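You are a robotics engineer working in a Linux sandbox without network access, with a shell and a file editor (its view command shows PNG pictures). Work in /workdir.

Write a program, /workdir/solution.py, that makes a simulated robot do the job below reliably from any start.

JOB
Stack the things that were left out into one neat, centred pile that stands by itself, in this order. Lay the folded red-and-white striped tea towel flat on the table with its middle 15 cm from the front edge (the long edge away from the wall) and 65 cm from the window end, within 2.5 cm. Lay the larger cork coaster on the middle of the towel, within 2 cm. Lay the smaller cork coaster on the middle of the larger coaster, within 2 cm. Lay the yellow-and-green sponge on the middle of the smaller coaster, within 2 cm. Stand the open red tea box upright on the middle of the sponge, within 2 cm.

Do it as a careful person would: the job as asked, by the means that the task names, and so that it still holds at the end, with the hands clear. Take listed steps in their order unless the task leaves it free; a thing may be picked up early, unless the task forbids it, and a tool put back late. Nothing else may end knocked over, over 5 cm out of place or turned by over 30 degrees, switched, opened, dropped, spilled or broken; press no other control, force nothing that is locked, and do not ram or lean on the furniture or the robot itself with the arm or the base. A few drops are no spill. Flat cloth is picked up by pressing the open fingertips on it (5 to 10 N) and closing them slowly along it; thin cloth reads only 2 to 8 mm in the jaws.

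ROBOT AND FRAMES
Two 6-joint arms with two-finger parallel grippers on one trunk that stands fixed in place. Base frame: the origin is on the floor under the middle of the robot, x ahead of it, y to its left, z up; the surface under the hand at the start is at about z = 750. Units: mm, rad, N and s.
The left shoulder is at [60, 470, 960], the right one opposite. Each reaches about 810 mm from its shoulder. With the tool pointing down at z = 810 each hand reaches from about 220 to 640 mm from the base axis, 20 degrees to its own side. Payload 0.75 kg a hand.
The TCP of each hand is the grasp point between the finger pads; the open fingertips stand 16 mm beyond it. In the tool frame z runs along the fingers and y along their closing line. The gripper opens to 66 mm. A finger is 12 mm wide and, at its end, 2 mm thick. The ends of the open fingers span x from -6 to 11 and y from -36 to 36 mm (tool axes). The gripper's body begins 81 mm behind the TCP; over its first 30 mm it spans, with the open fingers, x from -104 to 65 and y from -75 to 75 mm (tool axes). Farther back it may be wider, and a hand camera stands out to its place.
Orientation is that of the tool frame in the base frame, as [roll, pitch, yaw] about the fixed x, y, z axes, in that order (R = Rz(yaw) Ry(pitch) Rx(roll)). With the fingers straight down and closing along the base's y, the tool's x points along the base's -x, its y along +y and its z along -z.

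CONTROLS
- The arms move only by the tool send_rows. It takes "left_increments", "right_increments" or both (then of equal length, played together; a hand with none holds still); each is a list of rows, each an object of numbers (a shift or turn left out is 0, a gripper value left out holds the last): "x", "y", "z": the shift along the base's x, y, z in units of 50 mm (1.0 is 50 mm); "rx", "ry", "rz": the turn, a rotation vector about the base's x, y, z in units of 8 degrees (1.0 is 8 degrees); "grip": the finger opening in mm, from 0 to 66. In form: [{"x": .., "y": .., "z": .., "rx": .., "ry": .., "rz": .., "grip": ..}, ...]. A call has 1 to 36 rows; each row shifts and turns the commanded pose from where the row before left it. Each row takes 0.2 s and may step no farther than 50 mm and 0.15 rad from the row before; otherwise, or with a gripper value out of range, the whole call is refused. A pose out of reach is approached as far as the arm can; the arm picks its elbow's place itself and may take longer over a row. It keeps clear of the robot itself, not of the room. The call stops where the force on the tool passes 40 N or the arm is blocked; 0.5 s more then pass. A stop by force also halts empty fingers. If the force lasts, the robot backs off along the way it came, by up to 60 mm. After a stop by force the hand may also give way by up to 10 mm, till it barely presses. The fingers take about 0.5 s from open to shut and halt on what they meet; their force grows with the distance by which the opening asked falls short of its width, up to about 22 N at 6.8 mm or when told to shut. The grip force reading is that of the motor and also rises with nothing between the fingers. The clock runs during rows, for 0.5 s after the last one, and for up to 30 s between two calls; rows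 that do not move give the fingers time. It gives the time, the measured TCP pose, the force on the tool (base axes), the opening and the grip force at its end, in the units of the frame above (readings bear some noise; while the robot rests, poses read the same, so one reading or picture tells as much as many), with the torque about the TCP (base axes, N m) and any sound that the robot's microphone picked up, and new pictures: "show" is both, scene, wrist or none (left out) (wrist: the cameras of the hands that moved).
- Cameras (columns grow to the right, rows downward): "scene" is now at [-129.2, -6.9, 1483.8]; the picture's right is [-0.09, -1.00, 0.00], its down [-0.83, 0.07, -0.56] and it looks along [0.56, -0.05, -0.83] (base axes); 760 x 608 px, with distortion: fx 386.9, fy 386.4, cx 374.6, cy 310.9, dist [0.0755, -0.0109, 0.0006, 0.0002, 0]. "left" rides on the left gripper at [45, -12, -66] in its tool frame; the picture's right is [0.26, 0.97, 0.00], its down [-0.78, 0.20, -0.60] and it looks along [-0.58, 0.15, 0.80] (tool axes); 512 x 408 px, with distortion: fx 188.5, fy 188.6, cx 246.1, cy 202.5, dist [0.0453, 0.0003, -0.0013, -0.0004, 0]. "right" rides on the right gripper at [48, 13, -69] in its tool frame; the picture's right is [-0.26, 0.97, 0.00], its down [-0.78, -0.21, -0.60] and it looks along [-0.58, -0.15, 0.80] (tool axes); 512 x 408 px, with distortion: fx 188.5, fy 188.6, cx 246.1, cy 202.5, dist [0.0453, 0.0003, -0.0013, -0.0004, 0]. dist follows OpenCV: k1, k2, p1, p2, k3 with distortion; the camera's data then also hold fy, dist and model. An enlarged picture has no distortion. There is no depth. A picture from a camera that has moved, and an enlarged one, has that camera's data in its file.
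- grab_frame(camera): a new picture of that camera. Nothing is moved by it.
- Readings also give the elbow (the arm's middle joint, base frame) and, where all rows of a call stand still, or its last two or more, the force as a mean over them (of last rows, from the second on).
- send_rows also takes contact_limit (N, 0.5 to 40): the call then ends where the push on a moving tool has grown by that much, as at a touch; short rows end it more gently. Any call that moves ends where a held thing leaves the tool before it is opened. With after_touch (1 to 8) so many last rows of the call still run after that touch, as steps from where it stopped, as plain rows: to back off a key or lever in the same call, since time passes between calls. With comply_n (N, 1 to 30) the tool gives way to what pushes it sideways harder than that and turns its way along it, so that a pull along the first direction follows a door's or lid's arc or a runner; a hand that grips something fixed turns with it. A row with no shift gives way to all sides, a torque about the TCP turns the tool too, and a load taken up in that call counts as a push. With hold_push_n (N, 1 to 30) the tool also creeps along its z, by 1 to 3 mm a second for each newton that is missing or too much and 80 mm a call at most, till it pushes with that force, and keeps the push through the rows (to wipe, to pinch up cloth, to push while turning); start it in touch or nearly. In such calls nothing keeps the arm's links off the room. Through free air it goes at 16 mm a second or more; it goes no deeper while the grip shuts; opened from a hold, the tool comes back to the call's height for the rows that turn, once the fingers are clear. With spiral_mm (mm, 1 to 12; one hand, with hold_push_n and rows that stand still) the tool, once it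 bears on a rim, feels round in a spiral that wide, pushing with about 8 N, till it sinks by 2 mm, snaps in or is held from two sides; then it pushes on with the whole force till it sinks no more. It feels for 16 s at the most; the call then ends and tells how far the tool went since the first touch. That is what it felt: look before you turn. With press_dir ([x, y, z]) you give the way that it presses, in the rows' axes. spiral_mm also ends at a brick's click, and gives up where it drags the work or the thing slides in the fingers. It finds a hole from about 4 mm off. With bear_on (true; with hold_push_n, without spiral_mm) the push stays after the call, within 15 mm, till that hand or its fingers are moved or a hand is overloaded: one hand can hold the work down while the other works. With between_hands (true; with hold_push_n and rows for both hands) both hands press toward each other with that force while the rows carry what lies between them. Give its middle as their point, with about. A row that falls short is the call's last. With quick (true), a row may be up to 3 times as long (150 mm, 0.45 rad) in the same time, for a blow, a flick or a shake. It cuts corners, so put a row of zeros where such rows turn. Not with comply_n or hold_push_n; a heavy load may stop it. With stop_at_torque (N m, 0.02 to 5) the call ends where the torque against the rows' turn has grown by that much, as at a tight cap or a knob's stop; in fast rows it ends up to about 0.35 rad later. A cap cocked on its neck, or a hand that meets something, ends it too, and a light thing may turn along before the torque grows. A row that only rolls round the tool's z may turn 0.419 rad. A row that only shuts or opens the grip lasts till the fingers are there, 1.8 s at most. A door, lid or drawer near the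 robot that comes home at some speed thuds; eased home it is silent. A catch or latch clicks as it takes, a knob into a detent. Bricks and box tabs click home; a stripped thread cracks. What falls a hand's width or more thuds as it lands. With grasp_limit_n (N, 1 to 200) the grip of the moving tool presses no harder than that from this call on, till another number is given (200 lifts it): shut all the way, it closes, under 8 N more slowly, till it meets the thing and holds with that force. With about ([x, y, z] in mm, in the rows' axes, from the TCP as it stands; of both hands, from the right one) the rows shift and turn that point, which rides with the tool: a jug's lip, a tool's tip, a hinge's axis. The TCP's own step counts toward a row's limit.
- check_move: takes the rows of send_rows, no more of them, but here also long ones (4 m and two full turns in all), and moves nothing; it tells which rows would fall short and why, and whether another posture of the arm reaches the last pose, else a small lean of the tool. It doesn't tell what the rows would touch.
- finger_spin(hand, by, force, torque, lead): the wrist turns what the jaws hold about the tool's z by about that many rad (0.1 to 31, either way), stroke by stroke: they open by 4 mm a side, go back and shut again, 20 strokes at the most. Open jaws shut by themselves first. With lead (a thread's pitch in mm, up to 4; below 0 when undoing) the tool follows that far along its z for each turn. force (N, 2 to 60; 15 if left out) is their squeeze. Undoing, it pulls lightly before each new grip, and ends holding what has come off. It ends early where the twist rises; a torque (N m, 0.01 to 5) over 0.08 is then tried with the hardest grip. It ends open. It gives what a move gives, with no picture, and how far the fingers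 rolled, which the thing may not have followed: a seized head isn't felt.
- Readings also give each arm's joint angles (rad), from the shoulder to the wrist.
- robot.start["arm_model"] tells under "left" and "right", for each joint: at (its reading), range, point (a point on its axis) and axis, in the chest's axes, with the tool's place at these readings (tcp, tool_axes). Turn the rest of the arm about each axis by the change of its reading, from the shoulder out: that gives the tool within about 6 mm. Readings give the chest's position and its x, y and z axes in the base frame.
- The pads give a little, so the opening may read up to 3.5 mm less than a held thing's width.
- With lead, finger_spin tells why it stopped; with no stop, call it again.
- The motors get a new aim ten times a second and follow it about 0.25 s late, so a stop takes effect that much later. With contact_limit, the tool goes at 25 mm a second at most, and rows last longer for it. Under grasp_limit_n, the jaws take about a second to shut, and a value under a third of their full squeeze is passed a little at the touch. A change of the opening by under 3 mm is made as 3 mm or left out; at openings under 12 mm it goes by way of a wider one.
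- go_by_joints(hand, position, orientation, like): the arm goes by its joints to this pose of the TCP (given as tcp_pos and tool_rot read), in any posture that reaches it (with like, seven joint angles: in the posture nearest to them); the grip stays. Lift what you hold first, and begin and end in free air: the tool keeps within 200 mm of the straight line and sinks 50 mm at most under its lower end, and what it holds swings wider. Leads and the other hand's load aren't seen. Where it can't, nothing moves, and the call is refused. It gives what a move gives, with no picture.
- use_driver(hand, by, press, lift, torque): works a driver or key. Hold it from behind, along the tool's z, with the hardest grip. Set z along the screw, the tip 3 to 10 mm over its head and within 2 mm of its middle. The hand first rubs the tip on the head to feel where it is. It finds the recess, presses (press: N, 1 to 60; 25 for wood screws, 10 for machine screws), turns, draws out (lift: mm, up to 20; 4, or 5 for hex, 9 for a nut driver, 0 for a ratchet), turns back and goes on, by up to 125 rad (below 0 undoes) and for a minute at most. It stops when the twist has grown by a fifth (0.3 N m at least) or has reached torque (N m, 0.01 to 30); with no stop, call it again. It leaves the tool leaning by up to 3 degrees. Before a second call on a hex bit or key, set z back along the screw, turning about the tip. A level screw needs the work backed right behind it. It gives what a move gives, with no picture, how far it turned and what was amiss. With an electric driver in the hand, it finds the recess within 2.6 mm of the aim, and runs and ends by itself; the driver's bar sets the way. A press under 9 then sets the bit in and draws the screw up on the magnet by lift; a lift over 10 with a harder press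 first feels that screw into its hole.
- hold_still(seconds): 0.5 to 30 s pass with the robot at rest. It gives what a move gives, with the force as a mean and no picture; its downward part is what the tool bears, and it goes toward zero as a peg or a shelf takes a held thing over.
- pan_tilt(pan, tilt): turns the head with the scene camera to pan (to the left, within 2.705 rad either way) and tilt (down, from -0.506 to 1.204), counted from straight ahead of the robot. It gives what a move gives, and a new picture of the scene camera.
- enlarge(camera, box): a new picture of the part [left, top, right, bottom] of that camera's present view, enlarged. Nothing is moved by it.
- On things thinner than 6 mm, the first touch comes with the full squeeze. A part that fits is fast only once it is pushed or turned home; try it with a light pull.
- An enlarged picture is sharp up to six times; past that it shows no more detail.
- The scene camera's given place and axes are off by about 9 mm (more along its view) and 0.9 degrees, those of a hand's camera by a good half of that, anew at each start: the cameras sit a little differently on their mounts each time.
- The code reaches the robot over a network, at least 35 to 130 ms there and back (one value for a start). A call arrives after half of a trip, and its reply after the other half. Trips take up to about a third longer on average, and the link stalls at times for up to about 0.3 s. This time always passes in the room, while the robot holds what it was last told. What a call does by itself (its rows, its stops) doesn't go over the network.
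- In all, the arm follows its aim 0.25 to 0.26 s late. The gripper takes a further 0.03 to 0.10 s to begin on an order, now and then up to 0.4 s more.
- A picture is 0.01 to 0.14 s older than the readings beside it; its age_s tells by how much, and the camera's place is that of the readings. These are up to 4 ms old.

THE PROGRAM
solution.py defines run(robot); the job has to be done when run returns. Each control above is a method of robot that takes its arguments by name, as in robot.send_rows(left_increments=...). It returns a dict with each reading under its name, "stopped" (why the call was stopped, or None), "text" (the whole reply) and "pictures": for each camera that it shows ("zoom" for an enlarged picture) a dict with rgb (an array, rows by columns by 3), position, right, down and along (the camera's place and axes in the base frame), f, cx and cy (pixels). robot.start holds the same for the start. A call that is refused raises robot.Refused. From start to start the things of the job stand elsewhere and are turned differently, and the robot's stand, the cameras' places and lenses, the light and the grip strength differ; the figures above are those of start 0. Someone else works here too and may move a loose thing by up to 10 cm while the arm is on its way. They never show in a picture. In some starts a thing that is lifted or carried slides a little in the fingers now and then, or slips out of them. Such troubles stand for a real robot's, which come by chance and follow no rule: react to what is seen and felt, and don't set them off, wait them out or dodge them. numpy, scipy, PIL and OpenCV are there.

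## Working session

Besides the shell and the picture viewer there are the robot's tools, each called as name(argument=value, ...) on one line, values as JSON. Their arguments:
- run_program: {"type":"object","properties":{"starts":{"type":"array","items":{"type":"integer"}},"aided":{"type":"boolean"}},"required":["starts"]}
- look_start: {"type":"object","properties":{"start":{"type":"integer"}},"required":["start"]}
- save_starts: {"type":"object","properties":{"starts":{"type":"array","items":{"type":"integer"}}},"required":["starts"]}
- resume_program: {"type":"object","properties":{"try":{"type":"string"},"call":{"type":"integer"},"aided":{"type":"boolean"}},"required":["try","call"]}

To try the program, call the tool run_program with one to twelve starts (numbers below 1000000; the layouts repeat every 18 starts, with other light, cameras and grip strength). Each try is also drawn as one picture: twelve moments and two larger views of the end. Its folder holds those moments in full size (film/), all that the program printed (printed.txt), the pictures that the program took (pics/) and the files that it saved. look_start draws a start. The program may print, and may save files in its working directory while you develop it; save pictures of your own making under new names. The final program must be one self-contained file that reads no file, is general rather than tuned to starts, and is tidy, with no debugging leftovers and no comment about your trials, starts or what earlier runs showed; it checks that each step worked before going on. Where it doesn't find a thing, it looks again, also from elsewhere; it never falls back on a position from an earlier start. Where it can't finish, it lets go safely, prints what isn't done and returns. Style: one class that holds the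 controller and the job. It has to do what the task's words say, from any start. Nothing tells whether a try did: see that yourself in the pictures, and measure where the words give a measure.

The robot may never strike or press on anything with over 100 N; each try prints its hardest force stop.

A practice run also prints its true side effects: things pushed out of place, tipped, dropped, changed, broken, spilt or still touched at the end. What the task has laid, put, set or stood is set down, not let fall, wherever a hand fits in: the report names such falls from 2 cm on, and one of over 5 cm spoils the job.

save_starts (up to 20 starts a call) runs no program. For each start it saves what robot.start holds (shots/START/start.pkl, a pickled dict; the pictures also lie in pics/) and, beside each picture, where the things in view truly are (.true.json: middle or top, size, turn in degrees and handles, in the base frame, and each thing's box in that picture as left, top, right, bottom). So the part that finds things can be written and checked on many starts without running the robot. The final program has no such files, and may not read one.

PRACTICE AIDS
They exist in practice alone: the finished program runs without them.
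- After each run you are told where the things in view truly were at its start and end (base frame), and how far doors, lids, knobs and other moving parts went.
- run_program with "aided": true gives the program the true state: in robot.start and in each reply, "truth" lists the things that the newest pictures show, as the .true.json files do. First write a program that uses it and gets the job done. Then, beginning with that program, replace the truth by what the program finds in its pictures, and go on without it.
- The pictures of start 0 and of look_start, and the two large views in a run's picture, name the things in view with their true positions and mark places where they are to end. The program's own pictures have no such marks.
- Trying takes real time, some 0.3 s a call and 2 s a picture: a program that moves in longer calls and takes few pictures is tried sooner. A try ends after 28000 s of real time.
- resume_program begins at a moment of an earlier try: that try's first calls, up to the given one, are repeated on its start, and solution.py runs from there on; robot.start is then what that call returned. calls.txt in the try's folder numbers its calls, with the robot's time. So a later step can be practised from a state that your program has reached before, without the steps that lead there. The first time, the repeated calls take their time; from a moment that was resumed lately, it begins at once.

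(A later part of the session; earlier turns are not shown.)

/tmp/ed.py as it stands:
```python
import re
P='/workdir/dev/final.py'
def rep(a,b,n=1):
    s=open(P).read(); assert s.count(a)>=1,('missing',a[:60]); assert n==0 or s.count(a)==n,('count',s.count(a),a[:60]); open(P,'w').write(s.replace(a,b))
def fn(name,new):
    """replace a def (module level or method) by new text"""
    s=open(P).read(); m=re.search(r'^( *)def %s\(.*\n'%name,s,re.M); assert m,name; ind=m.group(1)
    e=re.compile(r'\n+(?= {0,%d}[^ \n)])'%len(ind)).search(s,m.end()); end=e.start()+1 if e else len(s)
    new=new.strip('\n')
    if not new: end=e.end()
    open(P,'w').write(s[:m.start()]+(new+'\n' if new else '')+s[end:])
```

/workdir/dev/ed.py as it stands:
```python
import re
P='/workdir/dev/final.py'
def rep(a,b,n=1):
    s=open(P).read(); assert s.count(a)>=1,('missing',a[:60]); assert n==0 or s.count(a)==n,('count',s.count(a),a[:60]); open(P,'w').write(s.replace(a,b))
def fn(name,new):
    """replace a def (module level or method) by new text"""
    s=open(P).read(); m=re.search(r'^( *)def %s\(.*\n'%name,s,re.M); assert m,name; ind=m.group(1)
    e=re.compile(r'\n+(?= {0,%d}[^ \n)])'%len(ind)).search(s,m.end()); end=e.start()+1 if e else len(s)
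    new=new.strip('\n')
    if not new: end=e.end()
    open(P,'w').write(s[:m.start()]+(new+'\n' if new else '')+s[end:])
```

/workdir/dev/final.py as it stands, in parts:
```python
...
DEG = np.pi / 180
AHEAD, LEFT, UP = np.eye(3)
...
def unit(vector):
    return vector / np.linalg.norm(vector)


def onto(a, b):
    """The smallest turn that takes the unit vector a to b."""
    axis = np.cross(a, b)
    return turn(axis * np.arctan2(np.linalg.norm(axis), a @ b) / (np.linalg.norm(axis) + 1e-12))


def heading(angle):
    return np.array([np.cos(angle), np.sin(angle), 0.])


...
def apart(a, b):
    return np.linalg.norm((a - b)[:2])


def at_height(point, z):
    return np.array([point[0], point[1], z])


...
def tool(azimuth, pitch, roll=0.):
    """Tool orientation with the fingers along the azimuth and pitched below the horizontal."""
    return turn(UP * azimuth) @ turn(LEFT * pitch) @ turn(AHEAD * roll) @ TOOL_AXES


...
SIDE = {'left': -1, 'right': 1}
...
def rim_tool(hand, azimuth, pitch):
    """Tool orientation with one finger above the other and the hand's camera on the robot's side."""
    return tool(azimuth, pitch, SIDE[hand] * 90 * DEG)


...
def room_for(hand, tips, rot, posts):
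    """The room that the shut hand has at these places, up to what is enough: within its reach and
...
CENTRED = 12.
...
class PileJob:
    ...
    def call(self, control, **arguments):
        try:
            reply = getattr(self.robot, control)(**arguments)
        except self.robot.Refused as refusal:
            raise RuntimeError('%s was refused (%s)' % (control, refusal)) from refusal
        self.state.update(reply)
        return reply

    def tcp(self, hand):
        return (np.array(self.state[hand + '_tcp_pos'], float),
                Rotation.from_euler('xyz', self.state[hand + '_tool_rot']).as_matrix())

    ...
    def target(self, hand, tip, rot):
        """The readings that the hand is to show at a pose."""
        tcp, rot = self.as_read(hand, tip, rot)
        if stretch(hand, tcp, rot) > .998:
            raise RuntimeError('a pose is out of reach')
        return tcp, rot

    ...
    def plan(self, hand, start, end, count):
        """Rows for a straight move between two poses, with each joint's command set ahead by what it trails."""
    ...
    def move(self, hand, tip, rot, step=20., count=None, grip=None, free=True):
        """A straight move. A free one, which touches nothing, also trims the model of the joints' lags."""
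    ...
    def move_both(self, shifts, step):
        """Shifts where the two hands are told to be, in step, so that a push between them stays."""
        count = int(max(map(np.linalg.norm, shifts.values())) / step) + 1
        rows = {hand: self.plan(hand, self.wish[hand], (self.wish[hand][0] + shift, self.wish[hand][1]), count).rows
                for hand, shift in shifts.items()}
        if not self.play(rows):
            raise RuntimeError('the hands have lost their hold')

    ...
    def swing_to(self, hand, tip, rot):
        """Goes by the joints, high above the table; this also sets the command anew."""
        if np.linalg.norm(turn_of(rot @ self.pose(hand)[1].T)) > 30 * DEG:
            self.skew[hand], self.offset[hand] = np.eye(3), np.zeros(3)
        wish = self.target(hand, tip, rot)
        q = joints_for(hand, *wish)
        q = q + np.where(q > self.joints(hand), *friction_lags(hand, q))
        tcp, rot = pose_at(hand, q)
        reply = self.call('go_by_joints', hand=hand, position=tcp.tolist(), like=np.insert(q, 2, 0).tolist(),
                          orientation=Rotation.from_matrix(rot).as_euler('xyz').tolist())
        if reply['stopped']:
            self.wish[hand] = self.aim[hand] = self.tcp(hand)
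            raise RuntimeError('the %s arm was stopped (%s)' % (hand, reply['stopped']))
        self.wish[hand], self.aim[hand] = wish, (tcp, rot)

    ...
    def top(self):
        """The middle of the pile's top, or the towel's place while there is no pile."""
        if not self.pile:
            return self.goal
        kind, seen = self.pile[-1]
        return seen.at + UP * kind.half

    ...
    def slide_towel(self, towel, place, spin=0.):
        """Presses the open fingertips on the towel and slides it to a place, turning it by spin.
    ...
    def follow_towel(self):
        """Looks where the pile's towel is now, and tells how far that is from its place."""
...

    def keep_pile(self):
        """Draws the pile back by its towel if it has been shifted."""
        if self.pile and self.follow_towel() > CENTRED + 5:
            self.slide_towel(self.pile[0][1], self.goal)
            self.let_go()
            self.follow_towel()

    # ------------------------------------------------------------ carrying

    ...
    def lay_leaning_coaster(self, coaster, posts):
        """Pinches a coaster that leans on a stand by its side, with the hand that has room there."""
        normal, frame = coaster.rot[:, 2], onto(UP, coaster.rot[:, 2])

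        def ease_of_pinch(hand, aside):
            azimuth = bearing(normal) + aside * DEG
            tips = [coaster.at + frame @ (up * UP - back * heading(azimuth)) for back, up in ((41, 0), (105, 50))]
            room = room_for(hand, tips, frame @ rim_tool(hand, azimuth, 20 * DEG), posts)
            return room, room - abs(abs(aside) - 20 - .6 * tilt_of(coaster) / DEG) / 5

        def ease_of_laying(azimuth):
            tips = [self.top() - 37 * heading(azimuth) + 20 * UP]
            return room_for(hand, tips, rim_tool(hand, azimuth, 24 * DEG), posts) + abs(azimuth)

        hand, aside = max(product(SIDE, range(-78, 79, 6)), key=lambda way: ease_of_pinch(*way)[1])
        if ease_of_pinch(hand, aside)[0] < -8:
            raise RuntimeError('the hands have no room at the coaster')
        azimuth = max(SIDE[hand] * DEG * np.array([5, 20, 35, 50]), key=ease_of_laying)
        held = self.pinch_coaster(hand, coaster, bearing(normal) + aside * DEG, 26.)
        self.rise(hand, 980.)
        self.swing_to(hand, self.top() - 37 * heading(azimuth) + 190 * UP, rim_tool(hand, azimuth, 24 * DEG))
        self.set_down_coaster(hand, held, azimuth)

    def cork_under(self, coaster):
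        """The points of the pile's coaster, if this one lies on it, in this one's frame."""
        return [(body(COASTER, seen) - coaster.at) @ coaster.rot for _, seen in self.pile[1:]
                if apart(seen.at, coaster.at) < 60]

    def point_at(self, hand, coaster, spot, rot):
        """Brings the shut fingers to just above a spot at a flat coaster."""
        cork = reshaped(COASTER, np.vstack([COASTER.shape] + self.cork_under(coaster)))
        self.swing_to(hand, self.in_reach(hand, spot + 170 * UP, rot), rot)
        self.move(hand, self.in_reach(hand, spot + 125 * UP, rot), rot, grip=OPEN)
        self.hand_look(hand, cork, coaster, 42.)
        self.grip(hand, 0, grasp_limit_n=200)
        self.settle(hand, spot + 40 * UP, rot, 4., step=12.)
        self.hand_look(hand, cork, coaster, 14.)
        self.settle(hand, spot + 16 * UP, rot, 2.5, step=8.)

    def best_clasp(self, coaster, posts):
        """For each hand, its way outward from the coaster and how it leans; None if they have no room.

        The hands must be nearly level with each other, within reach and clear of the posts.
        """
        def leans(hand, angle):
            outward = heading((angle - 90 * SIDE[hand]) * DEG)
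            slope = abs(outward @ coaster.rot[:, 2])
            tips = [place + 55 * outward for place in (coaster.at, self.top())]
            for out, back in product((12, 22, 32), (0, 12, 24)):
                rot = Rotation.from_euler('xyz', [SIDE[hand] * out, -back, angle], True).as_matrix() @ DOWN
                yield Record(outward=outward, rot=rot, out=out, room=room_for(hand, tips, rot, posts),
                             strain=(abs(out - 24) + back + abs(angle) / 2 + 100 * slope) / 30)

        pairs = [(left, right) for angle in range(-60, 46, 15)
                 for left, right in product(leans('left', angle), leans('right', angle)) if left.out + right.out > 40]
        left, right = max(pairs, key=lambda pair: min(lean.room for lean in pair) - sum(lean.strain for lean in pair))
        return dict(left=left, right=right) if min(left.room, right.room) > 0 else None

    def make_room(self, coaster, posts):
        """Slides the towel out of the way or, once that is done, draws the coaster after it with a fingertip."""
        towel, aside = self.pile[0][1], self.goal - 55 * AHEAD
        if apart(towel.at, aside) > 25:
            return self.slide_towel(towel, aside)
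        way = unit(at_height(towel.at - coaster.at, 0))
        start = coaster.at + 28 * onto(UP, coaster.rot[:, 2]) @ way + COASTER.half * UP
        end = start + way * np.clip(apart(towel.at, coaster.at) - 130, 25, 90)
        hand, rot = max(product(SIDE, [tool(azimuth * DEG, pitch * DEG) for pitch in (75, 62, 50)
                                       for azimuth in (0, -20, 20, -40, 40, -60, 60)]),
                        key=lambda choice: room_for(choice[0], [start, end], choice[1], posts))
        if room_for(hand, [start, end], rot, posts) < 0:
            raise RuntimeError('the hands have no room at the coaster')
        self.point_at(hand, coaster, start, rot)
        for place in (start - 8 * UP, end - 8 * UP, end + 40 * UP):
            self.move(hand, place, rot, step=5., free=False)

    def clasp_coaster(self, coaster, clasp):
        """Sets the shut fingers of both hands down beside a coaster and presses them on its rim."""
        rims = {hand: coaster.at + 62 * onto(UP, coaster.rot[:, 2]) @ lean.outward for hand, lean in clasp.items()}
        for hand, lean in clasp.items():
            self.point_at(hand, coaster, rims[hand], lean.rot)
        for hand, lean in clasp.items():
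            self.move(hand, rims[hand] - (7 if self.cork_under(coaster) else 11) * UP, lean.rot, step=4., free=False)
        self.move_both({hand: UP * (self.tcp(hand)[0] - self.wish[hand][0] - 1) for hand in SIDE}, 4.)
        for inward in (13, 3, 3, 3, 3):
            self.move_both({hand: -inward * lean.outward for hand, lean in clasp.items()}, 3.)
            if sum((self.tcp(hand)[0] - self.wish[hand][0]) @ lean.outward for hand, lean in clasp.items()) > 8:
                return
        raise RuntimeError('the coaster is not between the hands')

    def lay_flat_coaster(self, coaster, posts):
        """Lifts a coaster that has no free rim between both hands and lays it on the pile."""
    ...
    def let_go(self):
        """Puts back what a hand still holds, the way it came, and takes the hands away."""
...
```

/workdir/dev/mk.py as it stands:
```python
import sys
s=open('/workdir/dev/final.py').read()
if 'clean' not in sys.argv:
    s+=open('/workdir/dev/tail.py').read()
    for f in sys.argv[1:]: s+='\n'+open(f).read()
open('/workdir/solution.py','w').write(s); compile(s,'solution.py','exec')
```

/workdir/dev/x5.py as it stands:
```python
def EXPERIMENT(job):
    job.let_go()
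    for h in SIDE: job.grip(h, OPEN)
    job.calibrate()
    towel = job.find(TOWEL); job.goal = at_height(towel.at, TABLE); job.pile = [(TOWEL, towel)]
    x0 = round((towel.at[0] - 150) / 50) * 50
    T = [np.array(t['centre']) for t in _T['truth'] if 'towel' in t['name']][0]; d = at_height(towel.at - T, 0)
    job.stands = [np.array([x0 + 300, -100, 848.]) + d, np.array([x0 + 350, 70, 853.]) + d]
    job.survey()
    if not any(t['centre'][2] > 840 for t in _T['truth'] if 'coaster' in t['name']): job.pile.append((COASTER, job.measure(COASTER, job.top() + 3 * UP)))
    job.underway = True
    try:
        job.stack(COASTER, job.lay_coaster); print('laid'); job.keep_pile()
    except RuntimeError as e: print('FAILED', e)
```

```bash
cd /workdir/dev; cp final.py final_v5.py; cat > /tmp/e.py <<'E'
from ed import *
fn('make_room','''
    def make_room(self, coaster, posts):
        """Slides the towel out of the way or, once that is done, pushes the coaster to where it can be clasped."""
        towel, aside = self.pile[0][1], self.goal + [-30, 100, 0]
        if apart(towel.at, aside) > 30:
            return self.slide_towel(towel, aside)
        pushers = list(product(SIDE, [tool(azimuth * DEG, pitch * DEG) for pitch in (75, 62, 50)
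                                      for azimuth in (0, -20, 20, -40, 40, -60, 60)]))
        options = []
        for angle, length in product(range(0, 360, 15), (30, 55, 80, 105)):
            way = heading(angle * DEG)
            end, tips = coaster.at + length * way, [coaster.at + k * way for k in (-66, length - 52)]
            clear = all(apart((coaster.at + end) / 2, post) > min(apart(coaster.at, post), 95) for post in posts)
            clasp = clear and not self.under_towel(end, 50) and self.best_clasp(Record(at=end, rot=np.eye(3)), posts)
            if clasp:
                room, hand, rot = max(((room_for(hand, tips, rot, posts), hand, rot) for hand, rot in pushers),
                                      key=lambda pusher: pusher[0])
                options.append((min(room, *(lean.room for lean in clasp.values())), length, hand, rot, tips))
        if not any(option[0] > 0 for option in options):
            raise RuntimeError('the hands have no room at the coaster')
        _, _, hand, rot, (start, end) = max(options, key=lambda option: option[0] - option[1] / 40)
        self.point_at(hand, coaster, start, rot)
        self.touch_down({hand: (start - 11 * UP, rot)})
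        self.move_both({hand: end - start}, 4.)
        self.move_both({hand: 8 * unit(start - end) + 30 * UP}, 6.)

    def touch_down(self, poses):
        """Moves the hands down to poses under a surface and eases them till they barely press on it."""
        for hand, pose in poses.items():
            self.move(hand, *pose, step=4., free=False)
        self.move_both({hand: UP * (self.tcp(hand)[0] - self.wish[hand][0] - 1) for hand in poses}, 4.)
''')
rep('''        for hand, lean in clasp.items():
            self.move(hand, rims[hand] - (7 if self.cork_under(coaster) else 11) * UP, lean.rot, step=4., free=False)
        self.move_both({hand: UP * (self.tcp(hand)[0] - self.wish[hand][0] - 1) for hand in SIDE}, 4.)
''','''        deep = 7 if self.cork_under(coaster) else 11
        self.touch_down({hand: (rims[hand] - deep * UP, lean.rot) for hand, lean in clasp.items()})
''')
rep('''    def point_at(self''','''    def under_towel(self, point, margin):
        """Whether a point on the table is covered by the towel or within a margin of it."""
        towel = self.pile[0][1]
        beyond = np.abs((point - towel.at) @ towel.rot)[:2] - 78
        return point[2] < towel.at[2] and np.linalg.norm(np.maximum(beyond, 0)) < margin

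    def point_at(self''')
rep('''            tips = [place + 55 * outward for place in (coaster.at, self.top())]
''','''            tips = [place + 55 * outward for place in (coaster.at, self.top())]
            if self.under_towel(coaster.at + 62 * onto(UP, coaster.rot[:, 2]) @ outward, 8):
                return
''')
rep('''        left, right = max(pairs, key=lambda pair: min(lean.room for lean in pair) - sum(lean.strain for lean in pair))
        return dict(left=left, right=right) if min(left.room, right.room) > 0 else None
''','''        return max((dict(zip(SIDE, pair)) for pair in pairs if min(lean.room for lean in pair) > 0), default=None,
                   key=lambda clasp: min(lean.room - lean.strain for lean in clasp.values()))
''')
rep('''        self.swing_to(hand, self.top() - 37 * heading(azimuth) + 190 * UP, rim_tool(hand, azimuth, 24 * DEG))
''','''        self.skew[hand], self.offset[hand] = np.eye(3), np.zeros(3)
        self.move(hand, self.top() - 37 * heading(azimuth) + 190 * UP, rim_tool(hand, azimuth, 24 * DEG), free=False)
''')
fn('keep_pile','''
    def keep_pile(self):
        """Draws the pile back by its towel if it has been shifted."""
        for _ in range(3):
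            if self.pile and self.follow_towel() > CENTRED + 5:
                self.slide_towel(self.pile[0][1], self.goal)
                self.let_go()
''')
E
PYTHONPATH=. python3 /tmp/e.py; sed -n '/def best_clasp/,/def make_room/p' final.py
```

```text
    def best_clasp(self, coaster, posts):
        """For each hand, its way outward from the coaster and how it leans; None if they have no room.

        The hands must be nearly level with each other, within reach and clear of the posts.
        """
        def leans(hand, angle):
            outward = heading((angle - 90 * SIDE[hand]) * DEG)
            slope = abs(outward @ coaster.rot[:, 2])
            tips = [place + 55 * outward for place in (coaster.at, self.top())]
            if self.under_towel(coaster.at + 62 * onto(UP, coaster.rot[:, 2]) @ outward, 8):
                return
            for out, back in product((12, 22, 32), (0, 12, 24)):
                rot = Rotation.from_euler('xyz', [SIDE[hand] * out, -back, angle], True).as_matrix() @ DOWN
                yield Record(outward=outward, rot=rot, out=out, room=room_for(hand, tips, rot, posts),
                             strain=(abs(out - 24) + back + abs(angle) / 2 + 100 * slope) / 30)

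        pairs = [(left, right) for angle in range(-60, 46, 15)
                 for left, right in product(leans('left', angle), leans('right', angle)) if left.out + right.out > 40]
        return max((dict(zip(SIDE, pair)) for pair in pairs if min(lean.room for lean in pair) > 0), default=None,
                   key=lambda clasp: min(lean.room - lean.strain for lean in clasp.values()))

    def make_room(self, coaster, posts):
```

```bash
cd /workdir/dev; cat > /tmp/e.py <<'E'
from ed import *
rep('''        return max((dict(zip(SIDE, pair)) for pair in pairs if min(lean.room for lean in pair) > 0), default=None,
                   key=lambda clasp: min(lean.room - lean.strain for lean in clasp.values()))
''','''        best = max((pair for pair in pairs if min(lean.room for lean in pair) > 0), default=(),
                   key=lambda pair: min(lean.room for lean in pair) - sum(lean.strain for lean in pair))
        return dict(zip(SIDE, best))
''')
rep("how it leans; None if they have no room.","how it leans; nothing if they have no room.")
fn('keep_pile','''
    def keep_pile(self):
        """Draws the pile back by its towel if it has been shifted."""
        for _ in range(3):
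            if not self.pile or self.follow_towel() < CENTRED + 5:
                return
            self.slide_towel(self.pile[0][1], self.goal)
            self.let_go()
        raise RuntimeError('the pile has shifted from its place')
''')
E
PYTHONPATH=. python3 /tmp/e.py; cd ..; python3 dev/mk.py dev/x5.py; grep -n "go_by_joints" runs/032_start75/calls.txt | head -20
```

```text
2:2 1.7 s go_by_joints
5:5 3.7 s go_by_joints
12:12 10.1 s go_by_joints
23:23 25.9 s go_by_joints
25:25 29.7 s go_by_joints
31:31 34.5 s go_by_joints
45:45 56.4 s go_by_joints
65:65 73.2 s go_by_joints
82:82 103.6 s go_by_joints
92:92 110.8 s go_by_joints
109:109 140.8 s go_by_joints
142:142 155.2 s go_by_joints
159:159 184.6 s go_by_joints
170:170 191.4 s go_by_joints
184:184 205.9 s go_by_joints
187:187 210.9 s go_by_joints
198:198 218.1 s go_by_joints
210:210 239.9 s go_by_joints
221:221 246.9 s go_by_joints
233:233 269.2 s go_by_joints
```

resume_program(try="runs/030_start75", call=45, aided=true)

```text
start 75: the program ran to its end; ended at 267 s after 162 calls; force stops 1, the hardest at 40 N; side effects: none; picture: runs/033_start75/film.png
truly, at the start (base frame, mm): folded tea towel middle [375.0, 234.0, 758.0], turned -168.0 degrees; table top [630.0, 150.0, 750.0], turned -90.0 degrees; coaster middle [550.0, -100.0, 848.0], turned -90.0 degrees; coaster middle [600.0, 70.0, 853.0], turned -90.0 degrees; sponge middle [616.0, 193.0, 766.0]; tea box middle [370.0, -247.0, 789.0], turned -90.0 degrees; mug middle [560.0, -82.0, 797.0], turned 90.0 degrees; milk jug middle [618.0, 70.0, 800.0], turned 0.0 degrees
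truly, at the end (base frame, mm): folded tea towel middle [400.0, 44.0, 758.0], turned -111.0 degrees; table top [630.0, 150.0, 750.0], turned -90.0 degrees; coaster middle [421.0, 32.0, 770.0], turned -52.0 degrees; coaster middle [600.0, 70.0, 853.0], turned -90.0 degrees; sponge middle [616.0, 193.0, 766.0]; tea box middle [370.0, -247.0, 789.0], turned -90.0 degrees; mug middle [570.0, 445.0, 797.0], turned 110.0 degrees; tall glass middle [590.0, 550.0, 825.0], turned -90.0 degrees; cocoa biscuit middle [605.0, -459.0, 761.0], turned -90.0 degrees; pint glass middle [570.0, 661.0, 825.0], turned -90.0 degrees; cocoa biscuit middle [605.0, -511.0, 761.0], turned -86.0 degrees; paper straw middle [592.0, 682.0, 858.0], turned 48.0 degrees; side plate middle [625.0, -485.0, 760.0], turned -90.0 degrees; cocoa biscuit middle [645.0, -459.0, 761.0], turned -94.0 degrees; cocoa biscuit middle [645.0, -511.0, 761.0], turned -86.0 degrees
Looking again, as an arm was stopped (stopped in row 4 (right hand): the force on the tool passed its limit at 40 N (the readings are from after the stop); the commanded pose is now the measured one).
laid
```

```bash
cd /workdir; grep -v "measure coaster exp \[60\|measure_fallen <\[60" runs/033_start75/log.txt | sed -n 11,175p | cut -c1-165
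```

```text
 v16 measure tea box exp [365. -260. 788.9] <[363.8 -259.6 789. ] yaw 90 tilt 0.1 sup 0.89 sh 0.89> TRUE [370.0, -247.0, 789.0] yaw -90.0 tilt 0
== lay_leaning_coaster <[507.3 -78.9 797.9] yaw 180 tilt 72.8 sup 0.93 sh 0.93>
== pinch_coaster right <[507.3 -78.9 797.9] yaw 180 tilt 72.8 sup 0.93 sh 0.93> 1.5131797379407235
 #20 swing_to r [420.2 -136.4 957.8] [-0.4 -0.4 -2.2] F [0. 4. 6.] op 66.0 0.0 [42 2 124 -22 -3 29]
 #21 grip r [419.5 -135.8 956.6] F [-2. 1. 5.] op 26.0 0.0 [42 2 124 -24 -3 31]
 #22 move r [429.9 -138.2 861.5] [-0.5 -0.9 -1.3] F [2. 4. 7.] op 26.0 0.0 [41 17 127 -6 -21 12]
 v17 look coaster off [12.2 5.1 -10.8] skew [-0.4 -0.8 0.4] sup 0.99 sh 0.99 mount 0.58 [3. -6.2 -1.8]
 #24 move r [475.2 -131. 835. ] [1.2 0.6 -0.2] F [-11. -7. 6.] op 26.0 0.0 [36 30 116 -17 -22 21]
 v18 look coaster off [14.3 6. -9. ] skew [-0.3 -0.7 0.3] sup 0.98 sh 0.80 mount 0.58 [3. -6.2 -1.8]
 #26 move r [484.2 -123.4 827.4] [-0.3 0.7 0.9] F [-11. -9. 5.] op 26.0 0.0 [36 32 112 -18 -21 22]
 v19 look coaster off [14.1 6. -8.6] skew [-0.3 -0.6 0.3] sup 1.00 sh 0.80 mount 0.58 [3. -6.2 -1.8]
 #28 move r [491.9 -110. 816.8] [-0.7 1.2 -0.6] F [-11. -10. 5.] op 26.0 0.1 [37 35 108 -17 -20 21]
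 #29 grip r [490.6 -106.9 817.4] F [-6. -4. 6.] op 6.4 22.1 [38 35 108 -16 -20 20]
 #30 move r [450.5 -80.7 868.2] [-0.2 0. 0.7] F [10. 11. -8.] op 5.1 22.6 [45 26 111 2 -14 7]
 #31 move r [447.9 -79.3 949.5] [-2.6 1.4 -30.5] F [-4. -0. -10.] op 5.1 22.5 [45 16 109 12 -1 -3]
 #32 move r [363.3 14.7 925.7] [1.1 -0.5 -31.3] F [-4. -14. 3.] op 5.1 21.6 [69 23 109 69 -33 40]
== set_down_coaster right <[0. 0. 41.] yaw 0 tilt 90.0> 0.6108652381980153
== lower right coaster <[0. 0. 41.] yaw 0 tilt 90.0>
 #33 move r [362.5 14.9 864.9] [0.7 -0. -31. ] F [2. 3. 4.] op 5.1 22.3 [69 31 109 58 -38 54]
 #34 move r [361.5 14.4 865.9] [-0.3 -0.5 -30. ] F [4. 13. -10.] op 5.1 21.6 [69 31 110 57 -37 55]
 #35 move r [361.4 15.2 870.3] [-0.4 0.3 -25.6] F [-1. -1. -9.] op 5.1 21.7 [69 30 110 58 -37 54]
 #36 move r [361.8 17. 873.2] [0. 2.1 -22.7] F [-0. 4. -9.] op 5.1 21.7 [69 30 109 58 -37 54]
 v20 measure coaster exp [392.4 38.7 856.7] <[385.9 29.8 859.9] yaw 132 tilt 21.2 sup 1.00 sh 0.66> TRUE [387.0, 41.0, 867.0] yaw -124.0 tilt 22
 watch <[-3.5 -1.2 30.1] yaw -1 tilt 92.6>
 #38 move r [367.1 27. 792.5] [-1.8 2.9 -25.3] F [-8. -12. 8.] op 5.3 21.8 [68 43 104 52 -38 62]
 #39 move r [370.1 26.4 795.1] [1.2 2.2 -22.7] F [4. 12. -11.] op 5.1 22.1 [68 43 104 52 -38 62]
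 #40 move r [368.4 22.6 793.2] [-0.5 -1.6 -24.6] F [5. 12. -9.] op 5.1 22.1 [68 42 105 52 -39 62]
 #41 move r [367.6 21.7 792.1] [-1.3 -2.4 -25.7] F [5. 13. -9.] op 5.3 21.5 [68 42 105 52 -38 62]
 v21 measure coaster exp [391.1 33.9 777.3] <[391.4 37.4 777.5] yaw 133 tilt 21.2 sup 0.92 sh 0.60> TRUE [392.0, 48.0, 786.0] yaw -122.0 tilt 22
 watch <[-0.8 -0.2 32. ] yaw -2 tilt 95.7>
 #43 move r [366.7 24.1 783.2] [-2.6 2.9 -19. ] F [-5. -5. -5.] op 6.2 22.1 [68 43 104 53 -36 62]
 #44 move r [374.5 36.8 779.5] [2.9 9.2 -3.6] F [-3. -5. 18.] op 57.0 0.0 [67 46 101 49 -37 63]
 #45 move r [351.6 14. 780.9] [5.3 4.2 -5.3] F [6. 9. 3.] op 59.1 0.1 [70 43 108 49 -41 69]
 #46 move r [336.9 -1.2 821.6] [-1.2 -5.2 -31.6] F [5. 12. -12.] op 64.4 0.5 [71 33 113 57 -36 59]
 #47 swing_to r [338.4 4.5 954.8] [0.4 0.4 1.6] F [-0. -1. -9.] op 65.5 0.0 [67 17 94 -33 37 143]
== let_go
 #48 swing_to r [319.5 -429.6 1055.9] [-0.5 0.4 0.9] F [12. 3. 5.] op 65.5 0.1 [9 -18 107 0 91 9]
 v22 measure tea towel exp [392.5 36.4 758.6] None TRUE [288.0, 115.0, 758.0] yaw -113.0 tilt 0
 v24 measure tea towel exp [282.5 104.7 758.4] <[280.9 101.9 758.1] yaw 68 tilt 0.2 sup 0.64 sh 0.64> TRUE [288.0, 115.0, 758.0] yaw -113.0 tilt 0
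 v25 measure coaster exp [280.9 101.9 769.6] <[243.5 112.8 769.6] yaw -1 tilt 0.0 sup 0.80 sh 0.80> TRUE [250.0, 124.0, 770.0] yaw -54.0 tilt 0
== lay_coaster <[243.5 112.8 769.6] yaw -1 tilt 0.0 sup 0.80 sh 0.80>
 v27 measure tea box exp [365. -260. 788.9] <[363.8 -259.6 789. ] yaw 90 tilt 0.1 sup 0.88 sh 0.88> TRUE [370.0, -247.0, 789.0] yaw -90.0 tilt 0
== lay_flat_coaster <[243.5 112.8 769.6] yaw -1 tilt 0.0 sup 0.80 sh 0.80>
 v28 measure coaster exp [243.5 112.8 769.6] <[243.6 112.8 769.6] yaw -5 tilt 0.3 sup 0.80 sh 0.80> TRUE [250.0, 124.0, 770.0] yaw -54.0 tilt 0
== clasp_coaster <[243.6 112.8 769.6] yaw -5 tilt 0.3 sup 0.80 sh 0.80> l out [0. 1.] z [0. -37.5 -92.7] w 12 r out [0. -1.] z [0. 37.5 -92.7] w 12
== point_at left <[243.6 112.8 769.6] yaw -5 tilt 0.3 sup 0.80 sh 0.80> [243.6 174.8 769.3]
 #56 swing_to l [244.5 175.3 937.9] [0.9 0.5 -1.4] F [1. -0. 7.] op 66.0 0.1 [49 -9 124 19 50 39]
 #57 move l [242.8 175.7 893.1] [-0.8 0.8 -1.2] F [1. 0. 7.] op 66.0 0.1 [49 -4 129 22 41 34]
 v29 look coaster off [1.6 7.5 -3.4] skew [-1.6 3.4 -0. ] sup 0.90 sh 0.90 mount 0.69 [-4.2 2.6 5. ]
 #59 grip l [239.8 168. 895.1] F [-1. 3. 4.] op 0.0 17.2 [49 -4 129 22 41 34]
 #60 move l [244.5 174.3 810. ] [0.9 -0.6 0.6] F [2. -1. 7.] op 0.0 16.9 [50 8 136 31 21 22]
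 v30 look coaster off [-5.8 8.2 -2.9] skew [-0.8 4.5 0. ] sup 0.81 sh 0.72 mount 0.69 [-4.2 2.6 5. ]
 #62 move l [243.5 175.5 785.8] [-0.1 0.7 0.4] F [3. 0. 6.] op 0.0 17.8 [52 11 139 41 15 12]
== point_at right <[243.6 112.8 769.6] yaw -5 tilt 0.3 sup 0.80 sh 0.80> [243.6 50.8 769.8]
 #63 swing_to r [243.4 50.3 939.1] [-0.1 -0.6 -0.7] F [-7. -18. -3.] op 65.5 0.1 [67 26 76 10 58 63]
 #64 move r [238.5 48.2 899.2] [-5.1 -2.6 4.4] F [2. 5. 7.] op 65.5 0.0 [67 28 81 12 52 60]
 v31 look coaster off [14.6 -2.9 -8.7] skew [-0.4 -2. 0. ] sup 0.80 sh 0.80 mount 0.69 [3. -6. -1.]
 #66 grip r [224.5 50.6 905.3] F [-3. -4. 2.] op 0.0 17.8 [67 28 82 12 51 60]
 #67 move r [242.6 50.6 809.6] [-1. -0.3 -0.2] F [-1. -0. 4.] op 0.0 17.1 [65 37 86 18 39 53]
 v32 look coaster off [11. 3.2 -6.1] skew [1.2 -1.6 -0. ] sup 0.75 sh 0.68 mount 0.69 [3. -6. -1.]
 #69 move r [239.5 44.9 780.9] [-4.1 -6. -4.9] F [-8. -18. 3.] op 0.0 17.5 [66 41 83 17 40 54]
 #70 move r [243. 53.7 795.2] [-0.6 2.8 9.4] F [-1. -3. -8.] op 0.0 17.0 [66 40 83 16 40 55]
 #71 move r [243.3 54.2 788.3] [-0.2 3.4 2.5] F [1. 2. 6.] op 0.0 17.6 [66 41 83 16 39 55]
 #72 move r [243.5 51.4 785.7] [-0.1 0.5 -0. ] F [1. 3. 4.] op 0.0 17.6 [66 41 83 16 39 55]
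 #73 move l [246.5 170.1 762.7] [2.9 -4.8 4.4] F [-11. 13. 22.] op 0.0 17.1 [52 16 139 67 11 -14]
 #74 move r [244.4 51.7 765.1] [0.9 0.8 6.3] F [2. -2. 14.] op 0.0 16.6 [66 43 83 17 36 54]
 #75 both l [248.1 169.9 766.1] [4.4 -4.7 4.7] F [2. -5. -7.]
 #75 both r [244. 52. 768.3] [0.5 1. 4.2] F [7. 14. -7.]
 #76 both l [246.3 162.4 763. ] [2.7 0.6 1.7] F [-6. 18. 13.]
 #76 both r [245.5 60.8 765.4] [2. -3. 1.4] F [-7. -22. 8.]
 #77 both l [246.6 161.2 762.6] [3. 2.4 1.3] F [-7. 21. 15.]
 #77 both r [246.1 61.9 765. ] [2.6 -4.8 1. ] F [-9. -28. 11.]
 STOP stopped in row 4 (right hand): the force on the tool passed its limit at 40 | 
!! move_both RuntimeError('an arm was stopped (stopped in row 4 (right hand): the force on the tool passed its limit at 40 N (the readings are from after the stop); 
== let_go
 #79 move l [247.1 181.1 806.4] [-0.1 2.7 2.2] F [7. -10. -10.] op 0.0 17.0 [51 6 139 33 17 20]
 #80 move l [246.1 182.2 952.8] [-1. 1.1 2.8] F [0. -3. -9.] op 0.0 16.9 [50 -15 127 13 48 43]
 #81 swing_to l [321.1 429.3 1055.8] [1.1 -0.7 0.8] F [3. -1. -8.] op 0.0 17.3 [8 -22 110 -1 87 8]
 #82 move r [249.8 50.4 819.7] [1.9 3.7 10.1] F [7. 18. -7.] op 0.0 0.1 [65 38 82 15 43 56]
 #83 move r [250.7 51.4 957.8] [1. 1. 7.8] F [-2. -3. -9.] op 0.0 0.1 [65 28 71 11 62 61]
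 #84 swing_to r [320.5 -430.4 1055.8] [0.5 -0.4 0.8] F [11. 2. 4.] op 0.0 0.0 [10 -14 105 -1 92 10]
 v33 measure tea towel exp [280.9 101.9 758.1] <[290.5 100.2 757.8] yaw -21 tilt 0.5 sup 0.69 sh 0.69> TRUE [297.0, 113.0, 758.0] yaw -112.0 tilt 0
 v34 measure coaster exp [290.5 100.2 769.3] <[251.1 116.1 769.3] yaw -4 tilt 0.0 sup 0.87 sh 0.87> TRUE [258.0, 128.0, 770.0] yaw -53.0 tilt 0
== lay_coaster <[251.1 116.1 769.3] yaw -4 tilt 0.0 sup 0.87 sh 0.87>
 v36 measure tea box exp [365. -259.9 788.9] <[363.8 -259.6 789. ] yaw 90 tilt 0.1 sup 0.88 sh 0.88> TRUE [370.0, -247.0, 789.0] yaw -90.0 tilt 0
== lay_flat_coaster <[251.1 116.1 769.3] yaw -4 tilt 0.0 sup 0.87 sh 0.87>
 v37 measure coaster exp [251.1 116.1 769.3] <[251. 116.1 769.5] yaw -19 tilt 0.5 sup 0.86 sh 0.86> TRUE [258.0, 128.0, 770.0] yaw -53.0 tilt 0
== clasp_coaster <[251. 116.1 769.5] yaw -19 tilt 0.5 sup 0.86 sh 0.86> l out [0. 1.] z [0. -37.5 -92.7] w 12 r out [0. -1.] z [0. 37.5 -92.7] w 12
== point_at left <[251. 116.1 769.5] yaw -19 tilt 0.5 sup 0.86 sh 0.86> [251. 178.1 768.9]
 #90 swing_to l [251. 178.8 938. ] [0. 0.7 -1. ] F [1. 0. 7.] op 0.0 16.7 [50 -12 127 14 46 41]
 #91 move l [251. 176.7 893.3] [-0. -1.4 -0.6] F [1. 0. 7.] op 66.0 0.0 [50 -7 132 17 36 36]
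 v38 look coaster off [0.1 7.8 -3.5] skew [-1. 3.8 0. ] sup 0.78 sh 0.78 mount 0.69 [-4.1 2.5 5.1]
 #93 grip l [244.8 177.5 892.3] F [0. 2. 3.] op 0.0 15.3 [50 -6 132 17 36 36]
 #94 move l [250.6 178.5 809. ] [-0.4 0.4 0. ] F [0. -3. 7.] op 0.0 15.2 [49 8 137 34 20 18]
 v39 look coaster off [-5.8 7.5 -2.2] skew [-1.5 4.4 0. ] sup 0.77 sh 0.67 mount 0.69 [-4.1 2.5 5.1]
 #96 move l [251.7 178.5 785.1] [0.7 0.4 0.2] F [2. -0. 6.] op 0.0 15.2 [50 12 138 39 15 13]
== point_at right <[251. 116.1 769.5] yaw -19 tilt 0.5 sup 0.86 sh 0.86> [251. 54.1 770.1]
 #97 swing_to r [251. 53.6 939.5] [0.1 -0.5 -0.6] F [-8. -18. -2.] op 0.0 0.0 [65 30 70 11 62 61]
 #98 move r [250.1 54.7 894.3] [-0.9 0.7 -0.7] F [3. 5. 6.] op 65.5 0.1 [65 33 75 13 55 60]
 v40 look coaster off [13.7 -1.4 -7.3] skew [0.2 -2.3 0. ] sup 0.75 sh 0.75 mount 0.69 [2.9 -6.2 -1.1]
 #100 grip r [246.8 58.4 892.8] F [-2. -4. 1.] op 0.0 17.3 [65 33 76 13 54 60]
 #101 move r [251.2 53.5 810.9] [0.2 -0.6 0.9] F [2. 6. 5.] op 0.0 17.1 [64 39 82 17 41 54]
 v41 look coaster off [10.6 3. -6. ] skew [0.3 -1.4 -0. ] sup 0.74 sh 0.70 mount 0.69 [2.9 -6.2 -1.1]
 #103 move r [251.4 51.3 784. ] [0.4 -2.8 -2.1] F [-6. -14. 4.] op 0.0 17.3 [65 41 83 17 38 54]
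 #104 move r [250.8 53.2 783.9] [-0.2 -0.9 -2.2] F [-7. -15. 2.] op 0.0 17.0 [65 42 82 16 38 54]
 #105 move l [251.3 176.5 762. ] [0.4 -1.6 4. ] F [-2. 6. 16.] op 0.0 15.9 [50 16 138 58 12 -7]
 #106 move r [251.9 53.9 764.7] [0.9 -0.2 5.7] F [-3. -6. 14.] op 0.0 17.6 [65 44 82 18 36 52]
 #107 both l [252.1 176.3 764.6] [1. -1.6 4. ] F [4. -5. -6.]
 #107 both r [252.7 54. 767.6] [1.7 -0.1 3.8] F [6. 10. -7.]
 #108 both l [254. 166.1 762.8] [2.9 1.1 2.3] F [-6. 17. 12.]
 #108 both r [253.8 65.3 765.6] [2.9 -1.7 1.9] F [-9. -24. 8.]
 #109 both l [254.3 165.5 761.6] [3.3 3.5 1.1] F [-8. 25. 19.]
 #109 both r [254.2 65.3 764.6] [3.3 -4.6 0.9] F [-10. -31. 10.]
 #110 both l [252.6 165.4 780.9] [1.7 3.2 -2.1] F [1. 5. -10.]
 #110 both r [255.7 65.3 781.3] [4.7 -4.6 -3.9] F [2. -6. -9.]
 v42 measure coaster exp [251. 116.1 791.5] None TRUE [261.0, 127.0, 784.0] yaw -50.0 tilt 1
 #112 both l [292.3 148.7 776.8] [1.8 2.5 -1.9] F [-10. 14. 4.]
 #112 both r [293.6 49.5 776.4] [3.2 -4.4 -4.6] F [-12. -23. 2.]
 v43 measure coaster exp [290.5 100.2 787.3] <[290. 98.1 785.3] yaw -2 tilt 0.9 sup 0.98 sh 0.51> TRUE [300.0, 111.0, 779.0] yaw -51.0 tilt 2
 #114 both l [291.2 151.5 766.1] [0.3 3.1 -3. ] F [-0. 5. 6.]
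 #114 both r [295.5 52.2 769.2] [4.6 -3.9 -2.2] F [-10. -22. 6.]
 #115 both l [291.7 169.1 769.4] [0.8 -1.1 0.2] F [9. -10. -8.]
 #115 both r [292.5 35.6 775.7] [1.5 1.2 4.2] F [11. 19. -6.]
== let_go
 #116 move l [293.4 185.7 811.2] [1.5 -0.5 0.2] F [8. -9. -9.] op 0.0 15.8 [43 10 132 32 24 14]
 #117 move l [293.9 185.9 950.4] [0.6 0.2 0.4] F [1. -3. -10.] op 0.0 15.7 [43 -8 121 16 50 33]
 #118 swing_to l [321.2 429.9 1055.2] [1.2 -0.1 0.2] F [2. -1. -8.] op 0.0 15.8 [9 -22 110 -2 87 8]
 #119 move r [293.1 18.7 821.5] [0.3 0.9 3.2] F [8. 17. -6.] op 0.0 17.0 [59 36 85 19 42 46]
 #120 move r [293.6 18.8 953. ] [0.5 0.1 3. ] F [-3. -3. -9.] op 0.0 17.5 [58 26 75 14 61 53]
 #121 swing_to r [320.9 -429.5 1055.9] [0.9 0.5 0.9] F [12. 2. 4.] op 0.0 17.4 [9 -15 105 0 91 9]
 v44 measure tea towel exp [290.5 100.2 757.8] <[294.2 97. 757.5] yaw -20 tilt 0.4 sup 0.82 sh 0.82> TRUE [300.0, 109.0, 758.0] yaw -111.0 tilt 0
 v45 measure coaster exp [290.5 100.2 769.3] <[294.9 102.2 769.3] yaw -2 tilt 0.0 sup 0.99 sh 0.99> TRUE [301.0, 114.0, 770.0] yaw -50.0 tilt 0
 v46 measure tea towel exp [290.5 100.2 757.8] <[294.1 96.9 757.5] yaw -20 tilt 0.4 sup 0.81 sh 0.81> TRUE [300.0, 109.0, 758.0] yaw -111.0 tilt 0
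== slide_towel <[290.5 100.2 757.8] yaw -21 tilt 0.4> [392.5 36.4 750. ]
 #125 swing_to l [230.1 123.7 905.6] [0.5 0.7 -0.7] F [1. -1. 7.] op 0.0 15.6 [72 5 114 -17 55 60]
 #126 move l [228.9 122.1 876.2] [-0.7 -0.9 -0.1] F [0. -1. 7.] op 66.0 0.0 [72 8 116 -18 50 62]
 v47 look tea towel off [7.9 -2.9 -3.8] skew [-1.7 3.9 7. ] sup 0.90 sh 0.78 mount 0.69 [-4.1 2.5 5.1]
 #128 move l [228.1 123.2 826.1] [-1.5 0.2 -0.2] F [-2. 1. 6.] op 66.0 0.1 [70 15 117 -20 41 56]
 v48 look tea towel off [7.9 -1.3 -2.6] skew [-1.1 3.2 8. ] sup 0.87 sh 0.67 mount 0.69 [-4.1 2.5 5.1]
 #130 move l [231.2 122.5 785.6] [1.6 -0.5 4.3] F [0. -4. 5.] op 66.0 0.1 [69 21 119 -21 32 58]
 v49 measure tea towel exp [290.5 100.2 757.8] <[295.2 99.4 757.8] yaw -20 tilt 0.4 sup 0.88 sh 0.47> TRUE [300.0, 109.0, 758.0] yaw -111.0 tilt 0
 v50 measure tea towel exp [389.7 38.1 757.8] None TRUE [300.0, 109.0, 757.0] yaw -111.0 tilt 0
 #137 swing_to l [330.1 55.1 867.3] [0.2 -1.9 1.8] F [0. -1. -8.] op 66.0 0.1 [60 28 85 -11 58 37]
== let_go
 #138 move l [322.5 55.8 912.9] [-0.1 -1.2 1.3] F [1. 0. -10.] op 66.0 0.1 [61 24 83 -11 65 36]
 #139 move l [322.2 55.6 950.7] [-0.3 -0.1 0.7] F [1. -2. -8.] op 66.0 0.0 [61 22 78 -10 71 35]
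 #140 swing_to l [320.3 429.5 1054.5] [0.3 -0.5 -0.5] F [12. -3. 3.] op 66.0 0.1 [10 -18 107 -1 88 2]
 v51 measure tea towel exp [290.5 100.2 757.8] <[294.4 96.9 757.5] yaw -20 tilt 0.4 sup 0.76 sh 0.76> TRUE [301.0, 109.0, 758.0] yaw -111.0 tilt 0
== slide_towel <[294.4 96.9 757.5] yaw -20 tilt 0.4> [392.5 36.4 750. ]
 #142 swing_to l [233.3 119.5 905. ] [0.2 0.7 -1. ] F [1. -2. 7.] op 66.0 0.1 [68 7 111 -14 54 48]
 #143 move l [233. 118.5 872.8] [-0.1 -0.3 -3.2] F [1. -2. 7.] op 66.0 0.0 [69 10 114 -15 48 50]
 v52 look tea towel off [4.4 6. -3. ] skew [-0.9 3.8 8.3] sup 0.78 sh 0.70 mount 0.69 [-4. 1.7 4.8]
 #145 move l [232.4 118.5 825.9] [-0.8 -0.3 -0. ] F [1. -1. 7.] op 66.0 0.1 [69 14 118 -18 39 54]
 v53 look tea towel off [4.6 4. -2.7] skew [-0.9 3.2 8.9] sup 0.74 sh 0.58 mount 0.69 [-4. 1.7 4.8]
 #147 move l [234.3 119.4 786.1] [1.1 0.6 5.1] F [0. -3. 6.] op 66.0 0.0 [68 20 120 -21 32 57]
 v54 measure tea towel exp [294.4 96.9 757.5] <[295.6 99.3 757.5] yaw -21 tilt 0.4 sup 0.77 sh 0.41> TRUE [301.0, 109.0, 758.0] yaw -111.0 tilt 0
 v55 measure tea towel exp [389.4 37.1 757.5] <[351.7 58.7 757.5] yaw -21 tilt 0.4 sup 0.68 sh 0.32> TRUE [358.0, 69.0, 756.0] yaw -111.0 tilt 0
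 v56 measure tea towel exp [392.4 35.5 757.5] <[391.7 34.4 757.5] yaw -21 tilt 0.4 sup 0.81 sh 0.38> TRUE [398.0, 45.0, 756.0] yaw -111.0 tilt 0
 #157 swing_to l [376. 29. 892.] [0.2 -1.4 1.2] F [2. -1. -8.] op 66.0 0.0 [57 34 70 -10 67 31]
== let_go
 #158 move l [368.3 29. 939. ] [-0.3 -1.6 2.6] F [0. -0. -8.] op 66.0 0.1 [58 31 66 -9 74 31]
 #159 swing_to l [320.3 429.7 1054.4] [0.3 -0.3 -0.6] F [12. -2. 4.] op 66.0 0.1 [9 -19 108 -1 88 0]
 v57 measure tea towel exp [294.4 96.9 757.5] None TRUE [400.0, 44.0, 758.0] yaw -111.0 tilt 0
 v59 measure tea towel exp [392.9 33.4 758.5] <[392.9 32.9 758.2] yaw 69 tilt 0.2 sup 0.65 sh 0.55> TRUE [400.0, 44.0, 758.0] yaw -111.0 tilt 0
t 266.1
```

View /workdir/runs/033_start75/film.png

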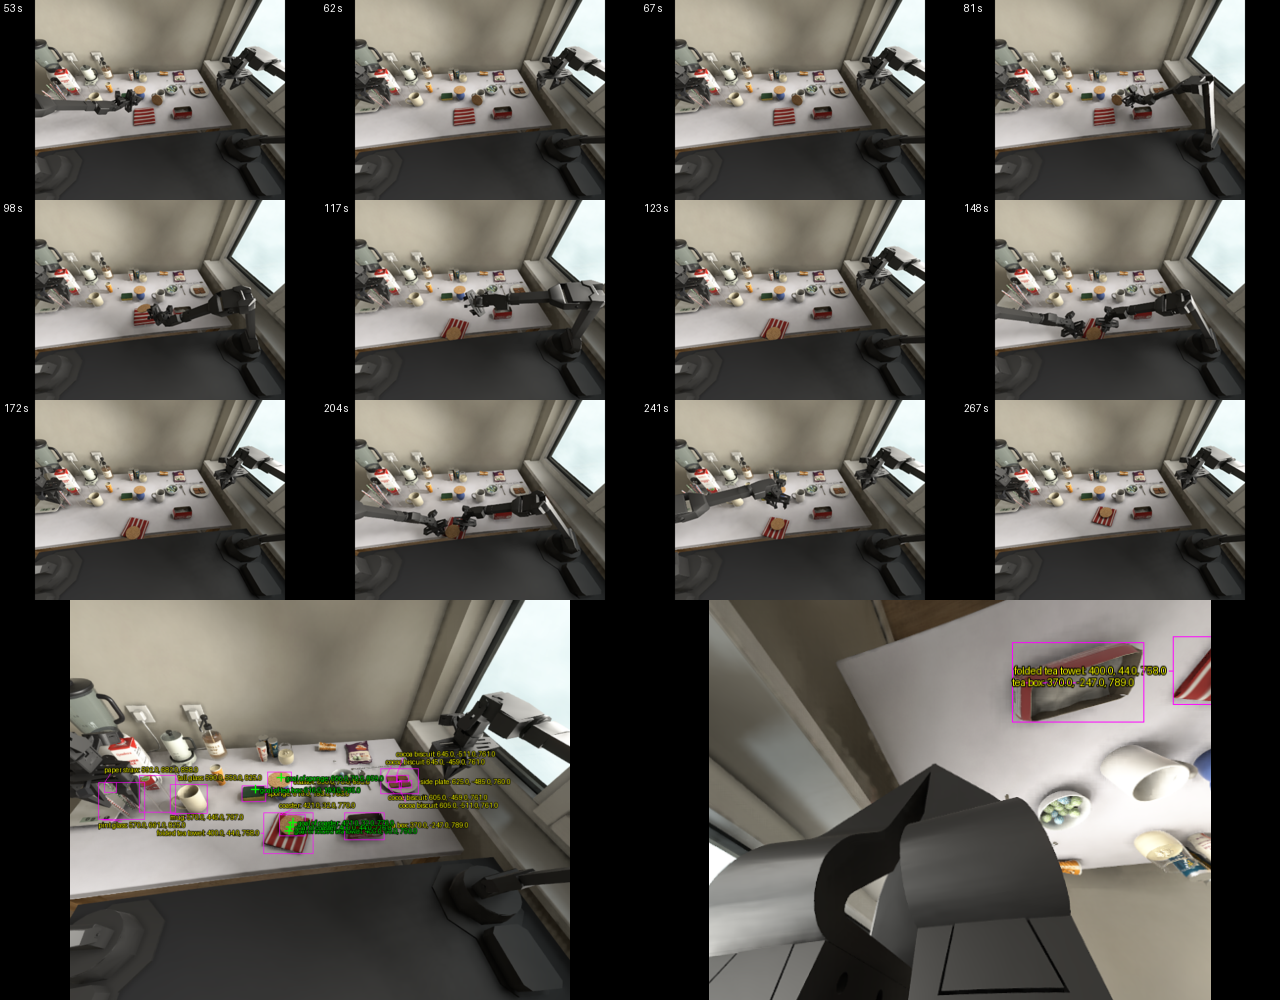

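```bash
cd /workdir; sed -n 73,78p runs/033_start75/calls.txt; cat > dev/x7.py <<'E'
def EXPERIMENT(job):
    tip, rot = job.pose('right')
    rows = job.plan('right', job.tcp('right'), job.target('right', at_height(tip, 980), rot), 5).rows
    print(job.robot.check_move(right_increments=rows)['text'][:600])
    r = job.call('send_rows', right_increments=rows)
    print(r['text'][:900], [k for k in r if not k.startswith(('left', 'right'))], r['stopped'])
E
python3 dev/mk.py dev/x7.py
```

```text
73 82.3 s send_rows
74 84.6 s send_rows
75 87.0 s send_rows
76 88.5 s send_rows
77 92.8 s send_rows
78 94.2 s send_rows
```

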